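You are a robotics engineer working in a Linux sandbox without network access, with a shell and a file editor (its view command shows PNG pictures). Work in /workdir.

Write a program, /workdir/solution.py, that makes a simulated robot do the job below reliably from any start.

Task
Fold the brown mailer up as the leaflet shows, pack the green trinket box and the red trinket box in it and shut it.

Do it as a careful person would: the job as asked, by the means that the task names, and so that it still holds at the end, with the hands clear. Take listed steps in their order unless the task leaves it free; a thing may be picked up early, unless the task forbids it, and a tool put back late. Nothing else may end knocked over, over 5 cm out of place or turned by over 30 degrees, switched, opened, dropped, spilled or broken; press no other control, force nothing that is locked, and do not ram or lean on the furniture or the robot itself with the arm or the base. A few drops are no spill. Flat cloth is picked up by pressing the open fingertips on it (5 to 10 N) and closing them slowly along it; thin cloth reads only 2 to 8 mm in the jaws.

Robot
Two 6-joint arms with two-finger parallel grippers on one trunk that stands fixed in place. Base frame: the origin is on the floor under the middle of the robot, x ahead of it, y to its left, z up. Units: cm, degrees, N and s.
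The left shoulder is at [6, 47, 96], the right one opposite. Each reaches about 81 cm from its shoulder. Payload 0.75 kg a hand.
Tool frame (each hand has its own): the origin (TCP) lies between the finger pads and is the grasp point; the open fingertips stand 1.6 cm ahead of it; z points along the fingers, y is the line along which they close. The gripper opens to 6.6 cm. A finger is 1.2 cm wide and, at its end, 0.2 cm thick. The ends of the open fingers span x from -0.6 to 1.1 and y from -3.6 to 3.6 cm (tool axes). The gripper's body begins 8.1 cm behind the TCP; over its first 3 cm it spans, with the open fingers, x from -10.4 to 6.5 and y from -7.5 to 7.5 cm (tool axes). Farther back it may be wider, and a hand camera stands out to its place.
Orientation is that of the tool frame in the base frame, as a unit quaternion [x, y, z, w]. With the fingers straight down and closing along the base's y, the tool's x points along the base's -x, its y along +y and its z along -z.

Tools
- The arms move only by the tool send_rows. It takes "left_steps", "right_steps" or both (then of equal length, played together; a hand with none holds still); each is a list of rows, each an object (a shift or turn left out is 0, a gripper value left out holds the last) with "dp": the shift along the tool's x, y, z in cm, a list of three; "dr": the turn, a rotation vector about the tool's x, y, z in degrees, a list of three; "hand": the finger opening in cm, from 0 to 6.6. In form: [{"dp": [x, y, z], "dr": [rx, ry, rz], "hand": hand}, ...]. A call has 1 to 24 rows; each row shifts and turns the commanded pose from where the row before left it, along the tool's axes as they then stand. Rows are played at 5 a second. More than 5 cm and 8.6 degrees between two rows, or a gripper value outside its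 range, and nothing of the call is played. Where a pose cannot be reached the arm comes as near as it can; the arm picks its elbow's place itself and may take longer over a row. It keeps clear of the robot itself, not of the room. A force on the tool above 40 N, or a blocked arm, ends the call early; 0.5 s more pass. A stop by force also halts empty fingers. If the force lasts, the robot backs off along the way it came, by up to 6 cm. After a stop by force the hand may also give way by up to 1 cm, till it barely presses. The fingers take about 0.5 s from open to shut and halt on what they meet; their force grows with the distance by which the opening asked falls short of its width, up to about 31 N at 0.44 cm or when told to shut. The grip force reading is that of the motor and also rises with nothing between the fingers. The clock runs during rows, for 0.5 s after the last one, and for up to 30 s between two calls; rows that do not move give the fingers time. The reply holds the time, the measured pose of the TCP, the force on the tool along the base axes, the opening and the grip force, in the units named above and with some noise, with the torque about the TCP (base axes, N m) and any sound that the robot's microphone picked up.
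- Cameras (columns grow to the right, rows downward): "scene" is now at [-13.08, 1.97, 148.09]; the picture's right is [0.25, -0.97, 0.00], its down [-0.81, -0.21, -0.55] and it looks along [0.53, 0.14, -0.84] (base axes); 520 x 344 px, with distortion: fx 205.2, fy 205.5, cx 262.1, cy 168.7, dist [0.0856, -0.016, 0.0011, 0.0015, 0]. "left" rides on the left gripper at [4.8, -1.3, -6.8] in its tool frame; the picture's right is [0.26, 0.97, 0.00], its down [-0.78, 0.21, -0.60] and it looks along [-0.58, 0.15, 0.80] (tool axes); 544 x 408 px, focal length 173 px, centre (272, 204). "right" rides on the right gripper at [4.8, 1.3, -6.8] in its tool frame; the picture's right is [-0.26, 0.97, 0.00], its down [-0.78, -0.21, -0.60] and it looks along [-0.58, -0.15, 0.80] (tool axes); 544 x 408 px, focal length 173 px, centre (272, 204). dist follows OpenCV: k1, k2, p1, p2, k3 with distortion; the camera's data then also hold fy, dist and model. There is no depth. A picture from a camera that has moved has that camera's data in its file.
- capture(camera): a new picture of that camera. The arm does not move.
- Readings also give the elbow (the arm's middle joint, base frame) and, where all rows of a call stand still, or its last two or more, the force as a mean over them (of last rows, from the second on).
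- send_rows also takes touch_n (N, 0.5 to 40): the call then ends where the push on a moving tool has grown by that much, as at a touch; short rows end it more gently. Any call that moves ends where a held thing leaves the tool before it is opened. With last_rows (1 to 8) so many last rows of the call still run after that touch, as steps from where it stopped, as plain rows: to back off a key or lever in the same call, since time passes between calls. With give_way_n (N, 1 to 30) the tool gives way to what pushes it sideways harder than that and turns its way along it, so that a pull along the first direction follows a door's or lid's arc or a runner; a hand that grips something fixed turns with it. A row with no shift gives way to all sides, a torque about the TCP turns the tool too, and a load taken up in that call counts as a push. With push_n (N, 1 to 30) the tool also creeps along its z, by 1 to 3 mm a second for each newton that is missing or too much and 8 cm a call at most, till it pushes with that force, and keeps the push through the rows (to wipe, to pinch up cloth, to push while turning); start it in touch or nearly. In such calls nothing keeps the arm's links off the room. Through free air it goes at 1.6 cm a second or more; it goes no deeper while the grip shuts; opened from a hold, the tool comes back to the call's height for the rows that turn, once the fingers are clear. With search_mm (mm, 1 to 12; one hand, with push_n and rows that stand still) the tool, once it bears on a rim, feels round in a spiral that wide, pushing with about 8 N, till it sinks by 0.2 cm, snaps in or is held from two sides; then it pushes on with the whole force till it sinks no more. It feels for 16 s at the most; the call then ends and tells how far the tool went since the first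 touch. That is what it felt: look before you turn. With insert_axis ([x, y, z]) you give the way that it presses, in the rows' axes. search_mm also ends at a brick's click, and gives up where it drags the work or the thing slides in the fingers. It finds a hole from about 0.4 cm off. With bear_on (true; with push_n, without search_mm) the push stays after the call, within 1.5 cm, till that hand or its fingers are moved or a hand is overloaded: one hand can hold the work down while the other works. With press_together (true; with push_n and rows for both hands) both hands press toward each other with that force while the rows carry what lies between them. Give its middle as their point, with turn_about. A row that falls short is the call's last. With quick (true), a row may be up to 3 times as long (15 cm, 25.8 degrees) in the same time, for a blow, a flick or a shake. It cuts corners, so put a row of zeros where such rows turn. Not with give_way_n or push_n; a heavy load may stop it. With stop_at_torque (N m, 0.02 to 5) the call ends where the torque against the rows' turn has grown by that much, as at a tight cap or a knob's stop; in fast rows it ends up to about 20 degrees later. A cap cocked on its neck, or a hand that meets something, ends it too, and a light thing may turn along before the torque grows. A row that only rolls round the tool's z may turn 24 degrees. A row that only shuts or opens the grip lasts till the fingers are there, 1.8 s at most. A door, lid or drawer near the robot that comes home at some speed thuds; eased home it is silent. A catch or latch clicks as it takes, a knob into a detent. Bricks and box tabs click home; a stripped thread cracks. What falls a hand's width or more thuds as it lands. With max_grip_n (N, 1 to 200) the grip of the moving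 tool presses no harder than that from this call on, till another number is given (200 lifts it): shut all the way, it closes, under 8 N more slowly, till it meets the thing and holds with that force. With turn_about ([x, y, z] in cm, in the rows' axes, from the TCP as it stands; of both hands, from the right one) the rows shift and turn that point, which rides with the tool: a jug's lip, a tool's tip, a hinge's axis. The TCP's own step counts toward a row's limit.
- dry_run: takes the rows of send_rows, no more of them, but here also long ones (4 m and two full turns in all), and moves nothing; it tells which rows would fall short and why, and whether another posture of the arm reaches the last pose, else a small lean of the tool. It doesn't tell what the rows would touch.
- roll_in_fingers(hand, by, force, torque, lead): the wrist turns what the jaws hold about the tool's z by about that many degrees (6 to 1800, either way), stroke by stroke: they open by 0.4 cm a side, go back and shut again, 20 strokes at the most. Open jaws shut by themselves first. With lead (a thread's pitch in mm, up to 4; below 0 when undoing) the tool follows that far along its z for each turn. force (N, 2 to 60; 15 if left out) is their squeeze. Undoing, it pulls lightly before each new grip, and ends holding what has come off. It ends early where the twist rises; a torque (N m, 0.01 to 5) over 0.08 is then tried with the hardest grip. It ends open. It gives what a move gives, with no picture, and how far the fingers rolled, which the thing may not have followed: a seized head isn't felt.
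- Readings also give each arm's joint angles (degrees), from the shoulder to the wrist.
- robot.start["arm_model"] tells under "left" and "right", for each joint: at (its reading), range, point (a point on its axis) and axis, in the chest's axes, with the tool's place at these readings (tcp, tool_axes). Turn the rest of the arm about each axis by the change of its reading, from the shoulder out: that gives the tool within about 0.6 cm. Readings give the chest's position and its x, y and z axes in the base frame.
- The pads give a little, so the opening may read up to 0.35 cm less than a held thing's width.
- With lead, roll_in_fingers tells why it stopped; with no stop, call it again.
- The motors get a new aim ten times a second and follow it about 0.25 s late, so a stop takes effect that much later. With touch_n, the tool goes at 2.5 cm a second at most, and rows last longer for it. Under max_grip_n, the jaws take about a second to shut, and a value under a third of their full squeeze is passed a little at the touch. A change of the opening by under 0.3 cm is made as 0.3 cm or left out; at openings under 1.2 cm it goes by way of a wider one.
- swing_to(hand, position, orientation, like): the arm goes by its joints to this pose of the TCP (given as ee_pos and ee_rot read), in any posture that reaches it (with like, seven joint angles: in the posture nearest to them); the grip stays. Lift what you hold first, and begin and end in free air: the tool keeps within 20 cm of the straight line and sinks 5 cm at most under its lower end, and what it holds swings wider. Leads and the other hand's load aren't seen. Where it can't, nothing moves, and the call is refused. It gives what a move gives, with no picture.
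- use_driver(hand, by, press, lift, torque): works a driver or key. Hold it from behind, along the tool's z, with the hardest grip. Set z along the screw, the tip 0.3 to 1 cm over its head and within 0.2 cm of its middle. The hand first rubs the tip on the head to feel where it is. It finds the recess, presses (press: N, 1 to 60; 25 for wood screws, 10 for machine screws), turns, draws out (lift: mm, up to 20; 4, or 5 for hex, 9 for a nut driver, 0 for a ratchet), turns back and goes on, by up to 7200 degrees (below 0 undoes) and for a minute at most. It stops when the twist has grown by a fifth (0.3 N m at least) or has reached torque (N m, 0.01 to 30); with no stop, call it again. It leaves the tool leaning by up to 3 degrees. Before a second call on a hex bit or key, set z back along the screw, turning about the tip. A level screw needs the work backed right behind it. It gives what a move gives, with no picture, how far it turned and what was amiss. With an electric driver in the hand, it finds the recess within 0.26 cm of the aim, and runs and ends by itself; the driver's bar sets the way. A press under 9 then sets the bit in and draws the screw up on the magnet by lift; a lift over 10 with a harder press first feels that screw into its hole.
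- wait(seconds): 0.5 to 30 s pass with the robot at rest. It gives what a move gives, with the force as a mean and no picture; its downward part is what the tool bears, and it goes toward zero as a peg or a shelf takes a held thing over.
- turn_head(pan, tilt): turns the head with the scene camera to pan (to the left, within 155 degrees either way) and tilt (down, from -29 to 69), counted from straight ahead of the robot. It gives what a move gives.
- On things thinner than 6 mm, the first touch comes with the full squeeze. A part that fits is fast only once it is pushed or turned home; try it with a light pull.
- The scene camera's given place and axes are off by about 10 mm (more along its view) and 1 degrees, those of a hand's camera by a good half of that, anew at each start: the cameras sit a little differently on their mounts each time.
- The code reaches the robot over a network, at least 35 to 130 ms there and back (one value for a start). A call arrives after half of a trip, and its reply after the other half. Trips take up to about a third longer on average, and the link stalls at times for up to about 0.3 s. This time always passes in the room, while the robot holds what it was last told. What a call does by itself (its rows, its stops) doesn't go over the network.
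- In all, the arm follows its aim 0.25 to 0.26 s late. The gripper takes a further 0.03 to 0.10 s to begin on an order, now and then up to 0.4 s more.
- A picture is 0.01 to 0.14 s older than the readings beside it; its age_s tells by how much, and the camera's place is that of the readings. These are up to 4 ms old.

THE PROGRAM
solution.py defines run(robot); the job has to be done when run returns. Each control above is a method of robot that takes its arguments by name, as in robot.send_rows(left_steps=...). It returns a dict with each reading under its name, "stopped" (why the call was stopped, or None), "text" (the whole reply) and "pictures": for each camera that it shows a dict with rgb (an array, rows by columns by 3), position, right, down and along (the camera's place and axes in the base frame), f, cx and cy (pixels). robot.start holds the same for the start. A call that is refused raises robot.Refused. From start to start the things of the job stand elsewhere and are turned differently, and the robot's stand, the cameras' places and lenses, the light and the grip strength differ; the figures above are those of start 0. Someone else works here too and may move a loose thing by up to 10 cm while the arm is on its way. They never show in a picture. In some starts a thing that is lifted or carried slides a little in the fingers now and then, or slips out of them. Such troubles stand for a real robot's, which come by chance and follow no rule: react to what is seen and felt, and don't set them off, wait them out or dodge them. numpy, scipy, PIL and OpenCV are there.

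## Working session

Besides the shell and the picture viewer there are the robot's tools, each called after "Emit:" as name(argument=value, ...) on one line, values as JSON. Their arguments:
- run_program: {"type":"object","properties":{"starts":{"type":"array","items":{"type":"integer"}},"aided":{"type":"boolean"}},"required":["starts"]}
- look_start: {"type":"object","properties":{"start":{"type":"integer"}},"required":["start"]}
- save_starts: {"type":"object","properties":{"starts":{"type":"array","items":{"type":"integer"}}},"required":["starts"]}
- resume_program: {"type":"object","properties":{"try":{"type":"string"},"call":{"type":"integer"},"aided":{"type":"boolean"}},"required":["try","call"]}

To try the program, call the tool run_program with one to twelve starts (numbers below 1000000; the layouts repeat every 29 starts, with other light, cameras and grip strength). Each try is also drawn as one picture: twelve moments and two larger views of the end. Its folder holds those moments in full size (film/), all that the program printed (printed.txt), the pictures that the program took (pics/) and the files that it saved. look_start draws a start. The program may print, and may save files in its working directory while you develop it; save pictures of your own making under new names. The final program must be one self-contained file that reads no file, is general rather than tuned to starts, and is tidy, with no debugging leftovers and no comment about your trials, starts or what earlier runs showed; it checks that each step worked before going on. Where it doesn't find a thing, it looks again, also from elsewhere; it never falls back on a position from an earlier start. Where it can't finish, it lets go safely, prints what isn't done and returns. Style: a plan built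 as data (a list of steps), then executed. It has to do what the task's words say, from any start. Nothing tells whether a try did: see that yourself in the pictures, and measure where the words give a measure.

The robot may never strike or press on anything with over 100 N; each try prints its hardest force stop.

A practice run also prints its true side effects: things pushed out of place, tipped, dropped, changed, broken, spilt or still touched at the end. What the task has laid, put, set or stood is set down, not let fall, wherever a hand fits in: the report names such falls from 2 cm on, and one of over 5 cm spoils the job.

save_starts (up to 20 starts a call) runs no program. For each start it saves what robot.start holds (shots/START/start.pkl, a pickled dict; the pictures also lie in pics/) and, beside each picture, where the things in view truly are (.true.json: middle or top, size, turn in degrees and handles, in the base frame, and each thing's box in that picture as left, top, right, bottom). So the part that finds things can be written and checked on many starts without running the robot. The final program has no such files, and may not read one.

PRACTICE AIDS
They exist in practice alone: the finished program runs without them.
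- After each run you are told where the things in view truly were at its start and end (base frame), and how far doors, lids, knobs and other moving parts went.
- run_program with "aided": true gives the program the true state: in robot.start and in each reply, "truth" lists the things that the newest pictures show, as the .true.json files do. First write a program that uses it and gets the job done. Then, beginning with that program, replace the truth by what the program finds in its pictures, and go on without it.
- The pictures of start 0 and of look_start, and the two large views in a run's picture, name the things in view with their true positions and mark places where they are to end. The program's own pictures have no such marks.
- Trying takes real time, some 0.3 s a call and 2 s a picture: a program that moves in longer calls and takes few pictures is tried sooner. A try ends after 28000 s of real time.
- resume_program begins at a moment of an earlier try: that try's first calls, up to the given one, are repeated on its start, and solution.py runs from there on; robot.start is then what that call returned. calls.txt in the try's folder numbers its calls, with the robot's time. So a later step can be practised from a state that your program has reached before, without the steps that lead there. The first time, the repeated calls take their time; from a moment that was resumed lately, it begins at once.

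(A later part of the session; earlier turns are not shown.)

```bash
cd /workdir; cat v2/base.py v2/arm.py v2/sight.py v2/pack.py
```

```text
import collections
import contextlib
import copy
import functools
import heapq
import itertools
import math
import re
import numpy as np
import cv2
from scipy.spatial.distance import cdist
from scipy.spatial.transform import Rotation as Rot

def unit(v):
    v = np.asarray(v, float); return v / np.linalg.norm(v)
def frame(z, y=None, x=None):
    z = unit(z)
    if y is not None:
        y = unit(np.asarray(y, float) - z * np.dot(y, z)); x = np.cross(y, z)
    else:
        x = unit(np.asarray(x, float) - z * np.dot(x, z)); y = np.cross(z, x)
    return np.column_stack([x, y, z])
def rv(R): return np.degrees(cv2.Rodrigues(np.ascontiguousarray(R))[0].ravel()) if 0 < np.trace(R) < 2.999 else Rot.from_matrix(R).as_rotvec(degrees=True)
def rot(v): return cv2.Rodrigues(np.radians(np.asarray(v, float)))[0]
def Rz(a): return rot([0, 0, a])
def ortho(M):
    u, _, vt = np.linalg.svd(M); return u @ vt
def sind(a): return math.sin(math.radians(a))
def cosd(a): return math.cos(math.radians(a))
UP = np.array([0, 0, 1.0])
CAM_R = {'left': ortho(np.array([[0.26, 0.97, 0], [-0.78, 0.21, -0.6], [-0.58, 0.15, 0.8]]).T),
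         'right': ortho(np.array([[-0.26, 0.97, 0], [-0.78, -0.21, -0.6], [-0.58, -0.15, 0.8]]).T)}
CAM_P = {'left': np.array([4.8, -1.3, -6.8]), 'right': np.array([4.8, 1.3, -6.8])}
SH = {'left': np.array([6, 47, 96.]), 'right': np.array([6, -47, 96.])}

TIP = np.array([0.38, 0, 1.51])
STIFF = np.radians([75, 275, 235, 52, 190, 25])
MOST_SAG = np.array([1.0, 2.7, 2.1, 1.3, 1.5, 1.7])
class Trouble(Exception):
    """A step can't go on as planned."""
class NoRoom(Trouble):
    """The hands can't do a step where the mailer lies."""
class NoWay(Trouble):
    """An arm finds no free way."""
class Slipped(Trouble):
    """What the jaws held has left them."""
class Lost(Exception):
    """The mailer can't be made out in the pictures."""
class Moved(Trouble):
    """A thing isn't where it was seen."""
def jacobian(h, q, point=None):
    p, R, ax, pt = chain(h, q); p = p + R @ TIP if point is None else point
    return np.vstack([np.cross(ax, p - pt).T * math.pi / 180, ax.T])

def wrench(force=None, at=(0, 0, 0), moment=0.0):
    """Force and moment about the point between the fingertips, for a force that acts that far from it."""
    force = np.zeros(3) if force is None else np.asarray(force, float)
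    return force if len(force) == 6 else np.r_[force, np.cross(at, force) + moment]

class Arm:
    """One arm. Its poses are true poses of the point between the fingertips."""
    def __init__(s, h):
        s.h = h; s.zero = np.zeros(6); s.base = np.zeros(3); s.tip = TIP.copy(); s.cam_p = CAM_P[h]; s.cam_R = CAM_R[h]
        s.band = np.array([0.28, 0.7, 0.26, 0.2, 0.18, 0.28]); s.planted = s.gripping = s.unsure = False; s.held = None; s.sag = np.zeros(6); s.side = np.zeros(6); s.load = np.zeros(3)
    def read(s, rep):
        s.raw = np.array(rep[s.h + '_ee_pos'], float), Rot.from_quat(rep[s.h + '_ee_rot']).as_matrix()
        j = joints(rep, s.h); p, R = chain(s.h, j)[:2]; J = jacobian(s.h, j, p)[:3]
        s.q = j + J.T @ np.linalg.solve(J @ J.T + 0.05 * np.eye(3), s.raw[0] - p); s.raw = s.raw[0], chain(s.h, s.q)[1]
        s.opening = rep[s.h + '_opening']; s.force = np.array(rep[s.h + '_ft_force'], float); s.squeeze = rep[s.h + '_grip_force']
    def pose(s, q=None):
        p, R = chain(s.h, (s.q if q is None else q) + s.zero)[:2]; return p + R @ s.tip + s.base, R
    def solve(s, p, R):
        q = ik(s.h, np.asarray(p) - R @ s.tip - s.base, R); return None if q is None else q - s.zero
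    def camera(s, q=None):
        p, R = s.pose(q); return p + R @ (s.cam_p - TIP), R @ s.cam_R
    def give(s, q, load):
        return jacobian(s.h, q).T @ (load * np.repeat([180 / math.pi, 1], 3)) / 100 / STIFF
    def aims(s, path, loads):
        """Joint commands that make up for sag and friction and press with the given loads."""
        out, side, last = [], s.side.copy(), s.q
        for q, load in zip(path, loads):
            side = np.clip(side + (q - last) / 0.08, -1, 1) * (not s.planted); last, s.load = q, wrench(load)
            out.append(q + s.give(q, s.load) + s.sag + s.band * side)
        s.side, s.goal = side, last
        return out

class Rig:
    """The robot, seen as two calibrated arms."""
    def __init__(s, robot):
        s.robot = robot; s.clicks = 0; s.head = None; s.left, s.right = s.arms = Arm('left'), Arm('right'); s.take(robot.start)
        for a in s.arms: s.sync(a)
    def other(s, a): return s.arms[a is s.left]
    def take(s, rep):
        s.clicks += sum(line.count('click') for line in rep.get('text', '').splitlines() if 'heard' in line)
        if 'left_ee_pos' in rep:
            for a in s.arms: a.read(rep)
        record(s, rep)
        return rep
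    def sync(s, a):
        a.cmd, a.goal, a.side, a.load = a.raw, a.q.copy(), np.zeros(6), np.zeros(3)
    def command(s, a, pose, q):
        """Set the commanded pose by a swing, in the posture nearest to q. Returns whether the swing got there."""
        rep = s.take(s.robot.swing_to(hand=a.h, position=pose[0].tolist(), orientation=Rot.from_matrix(pose[1]).as_quat().tolist(), like=[q[0], q[1], 0, *q[2:]]))
        a.unsure = bool(rep['stopped']); a.cmd = a.raw if a.unsure else pose[:2]
        return not a.unsure
    def swing(s, a, q):
        s.command(a, chain(a.h, q), q); a.goal, a.side, a.load = np.array(q, float), np.zeros(6), np.zeros(3)
    def resume(s, poses):
        """A stop drops the commands to somewhere near the tools. Set them to these poses again."""
        for a in s.arms: a.cmd, a.unsure = a.raw, True
        with contextlib.suppress(s.robot.Refused):
            for _ in range(3):
                if all(s.command(a, pose, a.q) for a, pose in poses): return
    def make_sure(s, a):
        """After a stop or a row that fell short the commanded pose is known only roughly; a small swing sets it anew."""
        if a.unsure:
            with contextlib.suppress(s.robot.Refused): s.swing(a, a.q + a.sag - [0, 0.5, 0, 0, 0, 0]); a.goal = a.q.copy()
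    def script(s, aims):
        """The rows of one call toward the first of these aims, each with the number of its aim and the poses that it commands. aims: [{arm: (position, axes, opening)}]."""
        script = []
        for i, aim in enumerate(aims):
            gaps = {a: (p - a.cmd[0], rv(R @ a.cmd[1].T)) for a, (p, R, _) in aim.items()}
            parts = math.ceil(max(max(np.linalg.norm(d) / 4.9, np.linalg.norm(w) / 8.4, 0.1) for d, w in gaps.values()))
            if len(script) + parts > 24: break
            for _ in range(parts):
                script.append((i, {}, {}))
                for a, (d, w) in gaps.items():
                    pos, R = a.cmd; a.cmd = script[-1][2][a] = pos + d / parts, rot(w / parts) @ R
                    script[-1][1][a] = row = {'dp': (R.T @ d / parts).tolist(), 'dr': (R.T @ w / parts).tolist()}
                    if aim[a][2] is not None: row['hand'] = float(np.clip(aim[a][2], 0, 6.6))
            for a in aim: a.cmd = aim[a][:2]
        return script
    def play(s, plans, **options):
        """plans: {arm: [(joints, opening or None, load)]}, one entry for each row. A flap that leaves a hand which only pushes it doesn't end them."""
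        aims = [{} for _ in range(max(map(len, plans.values())))]; patience = 4
        for a, plan in plans.items():
            joints, openings, loads = zip(*plan, *[(plan[-1][0], None, plan[-1][2])] * (len(aims) - len(plan)))
            for aim, q, opening in zip(aims, a.aims(joints, loads), openings): aim[a] = *chain(a.h, q)[:2], opening
        while aims:
            resting = {a: a.cmd for a in s.arms}; script = s.script(aims)
            rep = s.take(s.robot.send_rows(**{a.h + '_steps': [rows[a] for _, rows, _ in script] for a in aims[0]}, **options))
            stop = rep['stopped'] or ''; short = ' '.join(text for name, text in rep.items() if 'out of reach' in name); slipped = 'held thing left' in stop
            row = re.search(r'row (\d+)', stop or short); reached, _, poses = script[min(int(row[1]) if row else 24, len(script)) - 1]
            if stop or short: log('STOP', stop[:80], [v for k, v in rep.items() if 'out of reach' in k])
            if slipped and patience and not any(a.gripping and a.h + ' hand' in stop for a in s.arms):
                s.resume(sorted({**resting, **poses}.items(), key=lambda entry: entry[0].h + ' hand' in stop)); aims = aims[reached:]; patience -= 1
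            elif stop:
                for a in s.arms: s.sync(a); a.unsure = True
                raise (Slipped if slipped else Trouble)(stop)
            elif short:
                for a, pose in poses.items(): s.sync(a); a.cmd, a.unsure = pose, True
                raise Trouble('a pose is out of reach')
            else: aims = aims[reached + 1:]
    def rows(s, a, marks, speed=3.5, turn=6.0, straight=True):
        """Rows through the marks (position, axes[, opening[, load]]), straight or by the joints."""
        out, q0, load0 = [], a.goal, wrench(a.load)
        for mark in marks:
            p, R, opening, load = (*mark, None, None)[:4]; load = wrench(load)
            q1 = a.solve(p, R); p0, R0 = a.pose(q0); w = rv(R @ R0.T)
            if q1 is None: raise Trouble('a pose is out of reach')
            if straight:
                n = max(1, math.ceil(max(np.linalg.norm(p - p0) / speed, np.linalg.norm(w) / turn, np.linalg.norm((load - load0)[:3]) / 4) - 1e-6))
                path = [a.solve(p0 + (p - p0) * t, rot(w * t) @ R0) for t in np.arange(1, n + 1) / n]
                if any(q is None for q in path): raise Trouble('a path is out of reach')
            else:
                path = s.blend(a, q0, q1, speed, turn); n = len(path)
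            out += [(q, opening if i == 0 else None, load0 + (load - load0) * (i + 1) / n) for i, q in enumerate(path)]
            q0, load0 = q1, load
        return out
    def blend(s, a, q0, q1, speed=3.5, turn=6.0):
        poses = [a.pose(q0 + (q1 - q0) * t) for t in np.linspace(0, 1, 9)]
        n = max(1, math.ceil(8 * max(max(np.linalg.norm(u[0] - v[0]) / speed, np.linalg.norm(rv(u[1].T @ v[1])) / turn) for u, v in zip(poses, poses[1:]))))
        return [q0 + (q1 - q0) * (i + 1) / n for i in range(n)]
    def move(s, a, marks, speed=3.5, turn=6.0, straight=True, **options):
        a.planted = False
        s.play({a: s.rows(a, marks, speed, turn, straight)}, **options)
    def settle(s, a, tol=0.1, tries=4):
        """In free air: bring the tool to its goal, and learn how the arm sags here."""
        for _ in range(tries):
            miss = a.goal - a.q; off = jacobian(a.h, a.q) @ miss
            if np.linalg.norm(off[:3]) < tol and np.linalg.norm(off[3:]) < 1.0: return
            a.sag = np.clip(a.sag + 0.7 * miss, -MOST_SAG, MOST_SAG); s.play({a: [(a.goal, None, np.zeros(3))]})
    def press(s, a, load, opening=None, **options):
        """Bear with this load on what the fingers touch now."""
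        a.goal, a.planted = a.q.copy(), True
        s.play({a: s.rows(a, [(*a.pose(), opening, load)])}, **options)
    def grip(s, a, opening, **options):
        s.play({a: [(a.goal, opening, a.load), (a.goal, None, a.load)]}, **options)
    def picture(s, name): return s.take(s.robot.capture(camera=name))['pictures'][name]

PLATFORM = np.array([[18.6, -70, 83.3], [18.6, 70, 83.3], [8, 70, 83.3], [8, -70, 83.3]])
def hull_mask(v, parts):
    """The pixels that these bodies cover, each given by some of its points."""
    mask = np.zeros(v.rgb.shape[:2], np.uint8)
    for X in parts:
        X = X[(X - v.eye) @ v.axes[:, 2] > 2]
        if len(X) > 2: cv2.fillConvexPoly(mask, cv2.convexHull(np.clip(v.project(X), -3000, 3000).astype(np.int32)), 1)
    return mask
def arm_parts(a):
    posture = Posture(a, a.q, a.opening); side = (posture.fingers - posture.p) @ posture.R[:, 1] > 0; ball = 4 * np.vstack([np.eye(3), -np.eye(3)])
    boxes = [posture.p + (b[:3] + b[3:] * np.array(list(itertools.product((-1, 1), repeat=3)))) @ posture.R.T for b in BODY]
    return [posture.fingers[side], posture.fingers[~side], *boxes, (posture.forearm[:, None] + ball).reshape(-1, 3)]
def platform_parts():
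    return [np.array([[x, y + dy, 83.3] for x in (4, 18.6) for dy in (0, 6)]) for y in range(-42, 60, 6)]
def hand_view(rig, a):
    v = View(rig.picture(a.h), *a.camera()); v.info = np.diag(1 / np.repeat([0.12, 0.25], 3) ** 2); v.arm, v.q = a, a.q.copy()
    v.hidden = finger_mask(a, v, a.opening) | hull_mask(v, arm_parts(rig.other(a)) + platform_parts()); v.classify()
    return v
def head_view(rig):
    """A picture of the head's camera, placed as the last fit has found it or else as the robot gives it."""
    pic = rig.picture('scene'); v = View(pic, *(rig.head or (pic['position'], np.column_stack([pic['right'], pic['down'], pic['along']])))); v.arm = None
    v.info = np.diag(1 / np.repeat([0.15, 0.1] if rig.head else [1.5, 1.5], 3) ** 2)
    v.hidden = hull_mask(v, [part for a in rig.arms for part in arm_parts(a)] + platform_parts()); v.classify()
    return v

def aimed(a, target, toward, distance, spin):
    """The pose at which the hand's camera sees the target clear of the fingers. toward: from the camera to the target."""
    R = frame(toward, x=-UP) @ Rz(spin) @ rot([0, 8, 0]); return target - toward * distance - R @ (a.cam_p - TIP), R
def go_and_see(rig, w, a, target, views, need=3.0):
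    """Take the hand to the best of these views of the target that is clear. views: (cost, azimuth, elevation, distance)."""
    other, found = standing(rig.other(a)), []
    for (cost, azimuth, elevation, distance), spin in itertools.product(views, (0, 25, -25)):
        q = a.solve(*aimed(a, target, -Rz(azimuth) @ [cosd(elevation), 0, sind(elevation)], distance, spin))
        if allowed(q): found.append((cost + (spin / 40) ** 2 + strain(q), len(found), q))
    for q in itertools.islice((q for _, _, q in sorted(found) if w.room(Posture(a, q, 6.6), other=other) > need), 2):
        with contextlib.suppress(NoWay):
            travel(rig, w, a, q, 6.6); rig.settle(a, 0.6, 1); return
    stand_by(rig, w, a)
def with_both(rig, w, near, go):
    """Move both arms by go(arm), first the one nearer to a point. One that is held up draws back and goes last."""
    waiting = sorted(rig.arms, key=lambda a: np.linalg.norm(a.pose()[0] - near))
    for turn in range(6):
        if not waiting: return
        a = waiting.pop(0)
        try: go(a)
        except Trouble as trouble:
            log('  HELD UP', trouble); waiting.append(a)
            with contextlib.suppress(Trouble):
                if turn or not isinstance(trouble, NoWay): withdraw(rig, a, -4 * a.pose()[1][:, 2])
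def views_of_mailer(m, a, wide):
    return [(((turn - wide) / 35) ** 2 + ((elevation - 54) / 14) ** 2 + ((distance - 28) / 8) ** 2, m.yaw - 90 + SIGN[a.h] * turn, elevation, distance)
            for turn, elevation, distance in itertools.product((25, 40, 55, 70, 85, 100), (46, 54, 62, 70), (28, 33, 38))]
def all_views(rig, w):
    """What the three cameras see, without the trinket boxes that are packed."""
    views = [hand_view(rig, a) for a in rig.arms] + [head_view(rig)]
    for v in views: blank_out(w, v)
    return views
def look(rig, w, doubt):
    """Look at the mailer from both sides and from the head, and fit it. doubt: {crease: (angle before, angle expected)}."""
    X, owner = cloud_of(w.m); loose = LINEAGE[:, [IDX[name] for name in doubt]].any(1)[owner]; target = (X[loose if loose.any() else slice(None)].mean(0) + w.m.pos) / 2
    for wide in (65, 35, 90):
        with_both(rig, w, target, lambda a: go_and_see(rig, w, a, target, views_of_mailer(w.m, a, wide)))
        views = all_views(rig, w)
        if watched(rig, w, views, doubt, 'look', lambda: track(w, views, doubt)):
            rig.head = views[-1].eye, views[-1].axes; return
        target = w.m.pos
    raise Lost('the mailer does not look as it should')
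def glance(rig, w, **play):
    """Fit the mailer to what the cameras see from where they are."""
    views = all_views(rig, w)
    def work():
        w.m = levelled(fit(w.m, views, {**play_of(w.m), **play}, (10, 7, 5, 3, 3))[0])
    watched(rig, w, views, {}, 'glance', work)
def check_still(rig, w):
    """See with the head's camera that the mailer lies where it was last seen."""
    views = [head_view(rig)]; here = find_mailer(views, w.m, 1, (-2, 0, 2))[0]; score, m = find_mailer(views, w.m, 12, range(-32, 33, 8))
    watched(rig, w, views, {}, 'still', lambda: None)
    if score > here + 0.1:
        log('  MOVED %.2f %.2f' % (here, score), fmt(m.pos - w.m.pos)); w.m = m; raise Moved('the mailer has moved')

def find_things(w, v):
    """The trinket boxes and their board, the leaflet and the table's edge, from the head's picture."""
    near = np.r_[w.m.pos[:2] + [20, -12], TABLE_Z + 2 * (BOARD[2] + TRINKET[2])]
    for name, reach in (('red', 34), ('green', 14)):
        score, near, yaw = find_trinket(v, name, near, reach); w.things[name] = near - TRINKET[2] * UP, Rz(yaw), TRINKET; log(name, '%.2f' % score, fmt(near), yaw)
    w.things.pop('board', None); spot_board(w, v, w.things['red'][0], 14); w.edge = find_table_edge(v, w.m.pos); leaflet = find_leaflet(v, w.m.pos)
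    if leaflet: w.things['leaflet'] = leaflet
def find_blank(rig, w):
    for pan, tilt in ((12, 52), (-15, 48), (40, 48)):
        rig.take(rig.robot.turn_head(pan=pan, tilt=tilt)); rig.head = None; v = head_view(rig)
        score, m = find_mailer([v], Mailer([40, 10, TABLE_Z + THICK / 2], np.eye(3)), 24, range(-180, 180, 4)); log('blank %.2f' % score, fmt(m.pos), m.yaw)
        if score > 1.0:
            w.m = m; find_things(w, v); return
    raise Trouble('the mailer is nowhere to be seen')
CALIBRATION_VIEWS = (10, 0, 0, 22), (35, -20, 60, 17), (20, 20, 110, 20), (40, 5, 10, 15), (25, 22, -60, 18), (15, -22, -110, 19)
def calibration_views(rig, w, a):
    """Pictures of the flat blank with the hand leaning and spun in several ways."""
    shots, s = [], SIGN[a.h]; stand_by(rig, w, rig.other(a), 4)
    for k, (lean, swing, spin, height) in enumerate(CALIBRATION_VIEWS):
        for higher, more in itertools.product((0, 4), range(0, 45, 5)):
            R = stance(a.h, w.m.pos, lean + more, s * swing, s * spin); camera = R @ a.cam_R; toward = unit(unit(camera[:, 2] - 0.45 * camera[:, 1]) - UP)
            p = w.m.at('floor', 0, 3) + toward * (height + higher) / toward[2] - R @ (a.cam_p - TIP); q = a.solve(np.maximum(p, [30, -99, TABLE_Z + 9]), R)
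            if allowed(q, -5) and w.room(Posture(a, q, 6.6), other=standing(rig.other(a))) > 3.5:
                travel(rig, w, a, q, (6.6, 4.0)[k % 2], 4); rig.settle(a, 0.3, 1); shots.append((a.opening, hand_view(rig, a))); break
    find_mount(a, shots)
    for opening, v in shots: v.hidden = finger_mask(a, v, opening); v.classify()
    return [v for _, v in shots]
def survey(rig, w):
    """Find the things, and learn from the flat blank where the hands and the cameras truly are."""
    for a in rig.arms[::-1]:
        q = a.q.copy(); inward_by = max(0, 15 - q[0]); q[[0, 5]] += inward_by; q[1] -= 1.5; rig.swing(a, q); stand_by(rig, w, a, 4)
    for _ in range(3):
        find_blank(rig, w); views = [v for a in rig.arms for v in calibration_views(rig, w, a)]; stand_by(rig, w, rig.right, 4); v = head_view(rig)
        score, again = find_mailer([v], w.m, 12, range(-40, 41, 2))
        if np.linalg.norm(again.pos - w.m.pos) > 1.2 or abs(again.yaw - w.m.yaw) > 3: log('blank moved', fmt(again.pos), again.yaw); continue
        w.m, good = calibrate(rig, w.m, views); log('good', good)
        if min(good) >= 4:
            fit(w.m, [v], {}, (9, 6, 4, 3, 2), (1e-3, 1e-3), (1e-3, 1e-3), False); rig.head = v.eye, v.axes; log('head', fmt(v.eye - v.eye0), int(v.support)); find_things(w, v)
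            for name in COLOURS[::-1]:
                with contextlib.suppress(Trouble): see_trinket(rig, w, name)
            return
    raise Trouble('the cameras and the arms do not agree')

COLOURS = 'green', 'red'
def yaw_of(axes): return math.degrees(math.atan2(axes[1, 0], axes[0, 0]))
def in_mailer(w, p): return bool((abs((p - w.m.pos) @ w.m.R)[:2] < [6.5, 4.5]).all())
def ground_under(w, p):
    """The height of what a trinket box at p stands on."""
    centre, axes, half = w.things['board']
    return TABLE_Z + (THICK if in_mailer(w, p) else 2 * half[2] * (abs((p - centre) @ axes) < half)[:2].all())
def spot_trinket(w, name, v, near, reach, **options):
    """How well a view shows a trinket box near a place, and that box."""
    for reach in (reach, 1.5): score, near, yaw = find_trinket(v, name, np.r_[near[:2], ground_under(w, near) + 2 * TRINKET[2]], reach, **options)
    log('    trinket', name, '%.2f' % score, against_truth(w, name, near - TRINKET[2] * UP, yaw))
    return score, (near - TRINKET[2] * UP, Rz(yaw), TRINKET)
def spot_board(w, v, near, reach):
    score, top, yaw = find_board(v, w.m, near, reach); log('    board %.2f' % score, fmt(top), yaw)
    if score > 0.68 or 'board' not in w.things: w.things['board'] = top - BOARD[2] * UP, Rz(yaw), BOARD
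def look_down_on(rig, w, centre):
    a = rig.right; toward = SH[a.h] - centre; azimuth = math.degrees(math.atan2(toward[1], toward[0]))
    views = [((turn / 40) ** 2 + ((elevation - 68) / 20) ** 2 + ((distance - 20) / 8) ** 2, azimuth + turn, elevation, distance)
             for turn, elevation, distance in itertools.product((0, -25, -50), (45, 52, 60, 68, 76), (20, 25, 30))]
    go_and_see(rig, w, a, centre, views, 2.0); v = hand_view(rig, a); keep_view(w, v)
    return v
def see_trinket(rig, w, name):
    """Find a trinket box from close by. If it isn't there, look in the mailer and, with the head's camera, all round."""
    near = w.things[name][0]
    for turn in range(5):
        v = look_down_on(rig, w, near)
        if not in_mailer(w, near): spot_board(w, v, w.things['board'][0], 6)
        score, box = spot_trinket(w, name, v, near, 14)
        if score > SURE or (score > 0.85 and in_mailer(w, near) and np.linalg.norm(box[0] - near) < 2):
            w.things[name] = box; near, last = box[0], near
            if np.linalg.norm((near - last)[:2]) < 6: break
        elif turn == 1 and w.m['F'] > 80: near = w.m.pos
        else:
            stand_by(rig, w, rig.right); near = spot_trinket(w, name, head_view(rig), near, 15 + 5 * turn)[1][0]
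    else: raise Trouble('the %s trinket box is nowhere to be seen' % name)
    if in_mailer(w, near): w.packed.add(name)

SURE, GRASP_DEPTH = 1.3, 1.25
def grasp_axes(yaw, side, forward, flip): return Rz(yaw) @ rot([0, side, 0]) @ rot([forward, 0, 0]) @ frame(-UP, y=[flip, 0, 0])
def free_slot(w):
    """Where along the mailer's floor the next trinket box is to stand."""
    if not w.packed: return 2.8
    centre, axes, half = w.things[min(w.packed)]; x = (centre - w.m.pos) @ w.m.R[:, 0]
    return -np.sign(x) * np.clip(abs(w.m.R[:, 0] @ axes) @ half + 3.3 - abs(x), 1.5, 3.8)
def pack_options(rig, w, name):
    """Take a trinket box across its short side and stand it on the mailer's floor. Jaws that come askew straighten it about half."""
    m, slot = w.m, free_slot(w); centre, axes, half = w.things[name]; walls = ('li', 'ri', 'lt', 'rt')
    def make(heading, skew, side, forward, flip):
        R, S = grasp_axes(heading + skew, side, forward, flip), grasp_axes(m.yaw + skew / 2, side / 2, forward, flip); ahead = 0.025 * forward
        p = centre + Rz(heading)[:, 1] * ahead + (half[2] - GRASP_DEPTH) * UP; to = m.at('floor', slot, 0.3 + ahead, THICK / 2 + 2 * half[2] - GRASP_DEPTH)
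        return [Mark(p - R[:, 2] + 2.5 * UP, R, 6.6, m), Mark(p, R, 6.6, m, (name, 'board', 'table')), Mark(p + 4 * UP, R, 4.4, m, (name,)),
                Mark(to + 7.2 * UP - 1.5 * m.R[:, 1], S, 4.4, m), Mark(to + 4 * UP - 0.4 * m.R[:, 1], S, 4.4, m, walls), Mark(to, S, 5.1, m, ('floor', *walls, *w.packed))]
    for a, skew, side, forward, turn, flip in itertools.product(rig.arms, (0, 12, -12, 22, -22), (0, 7, -7, 13, -13), (0, 10, 20, 28, 35), (0, 180), (1, -1)):
        heading = yaw_of(axes) + turn; effort = reach_cost(a, centre, grasp_axes(heading + skew, side, forward, flip))
        if effort < 3: yield option((skew / 20) ** 2 + (side / 11) ** 2 + (forward / 35) ** 2, a, make, heading, skew, side, forward, flip, counted=effort)
def check_trinket(rig, w, a, name):
    """See with the hand's camera that a trinket box stands where it was last seen."""
    centre, axes, _ = w.things[name]; v = hand_view(rig, a); keep_view(w, v); score, box = spot_trinket(w, name, v, centre, 1.5, yaws=yaw_of(axes) + np.array([-6, 0, 6]))
    if score < 0.95 or np.linalg.norm(box[0] - centre) > 0.7 or abs(box[1][:, 0] @ axes[:, 1]) > sind(9): raise Moved('the %s trinket box has moved' % name)
    return box[0] - centre
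def set_down(rig, a, p, R):
    """Lower what the jaws hold till it stands, and open them a little."""
    rig.move(a, [(p + 0.7 * UP, R)], speed=1.0); rig.settle(a); rig.move(a, [(p, R, None, -3 * UP)], speed=0.3); trace(rig, a, 'down', True)
    a.goal, a.gripping, wider = a.q.copy(), False, min(6.6, a.opening + 0.8); rig.move(a, [(*a.pose(), wider)]); rig.grip(a, wider, max_grip_n=200)
def fetch(rig, w, stroke, name):
    a, marks = stroke.arm, stroke.marks; begin(rig, w, stroke); shift = check_trinket(rig, w, a, name); centre, axes, half = w.things.pop(name); S = marks[-1].R
    slot = w.m.at('floor', free_slot(w), 0.3, THICK / 2 + half[2])
    try:
        rig.move(a, [(marks[1].p + shift, marks[1].R)], speed=1.0); rig.settle(a, 0.2, 2); rig.grip(a, 0, max_grip_n=20); rig.grip(a, 0); trace(rig, a, 'grip', True)
        if not 3.7 < a.opening < 5.6: raise Trouble('the jaws missed the %s trinket box' % name)
        a.gripping = True; rig.move(a, [(marks[2].p, marks[2].R)], speed=1.2); a.held = S.T @ (slot - marks[-1].p), S.T @ w.m.R, half
        travel(rig, w, a, stroke.postures[3].q); rig.settle(a); trace(rig, a, 'over', True)
        if a.opening < 3.5: raise Slipped('the %s trinket box has slipped out' % name)
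        rig.move(a, [(marks[4].p, S)], speed=1.0); set_down(rig, a, marks[5].p, S); rig.move(a, [(k.p, S) for k in marks[4:2:-1]], speed=1.5)
    except Trouble:
        p, R = a.pose()
        if a.gripping and a.opening > 3.5: set_down(rig, a, np.r_[p[:2], ground_under(w, p) + 2 * half[2] - GRASP_DEPTH], R); withdraw(rig, a, 6 * UP)
        raise
    finally:
        p = a.pose()[0]; w.things[name] = (np.r_[p[:2], ground_under(w, p) + half[2]], w.m.R, half) if a.held else (centre, axes, half); a.held = None
def pack(rig, w, stroke):
    """Pack a trinket box that can be grasped, or else draw one nearer."""
    waiting = sorted(set(COLOURS) - w.packed, key=lambda name: np.linalg.norm(w.things[name][0] - SH['right']))
    for limit in (5.5, 9.0):
        for name in waiting:
            see_trinket(rig, w, name)
            if name in w.packed: return
            for stroke in strokes(w, pack_options(rig, w, name), limit=limit):
                describe(w, stroke); fetch(rig, w, stroke, name); see_trinket(rig, w, name); return
        for names in (riders(w, name) for name in waiting):
            shift = way_to_park(w, names); log('    nearer', names, fmt(shift))
            if np.linalg.norm(shift) > 1.5: return slide_things(rig, w, names, shift)
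    raise NoRoom('the trinket boxes are out of reach')
```

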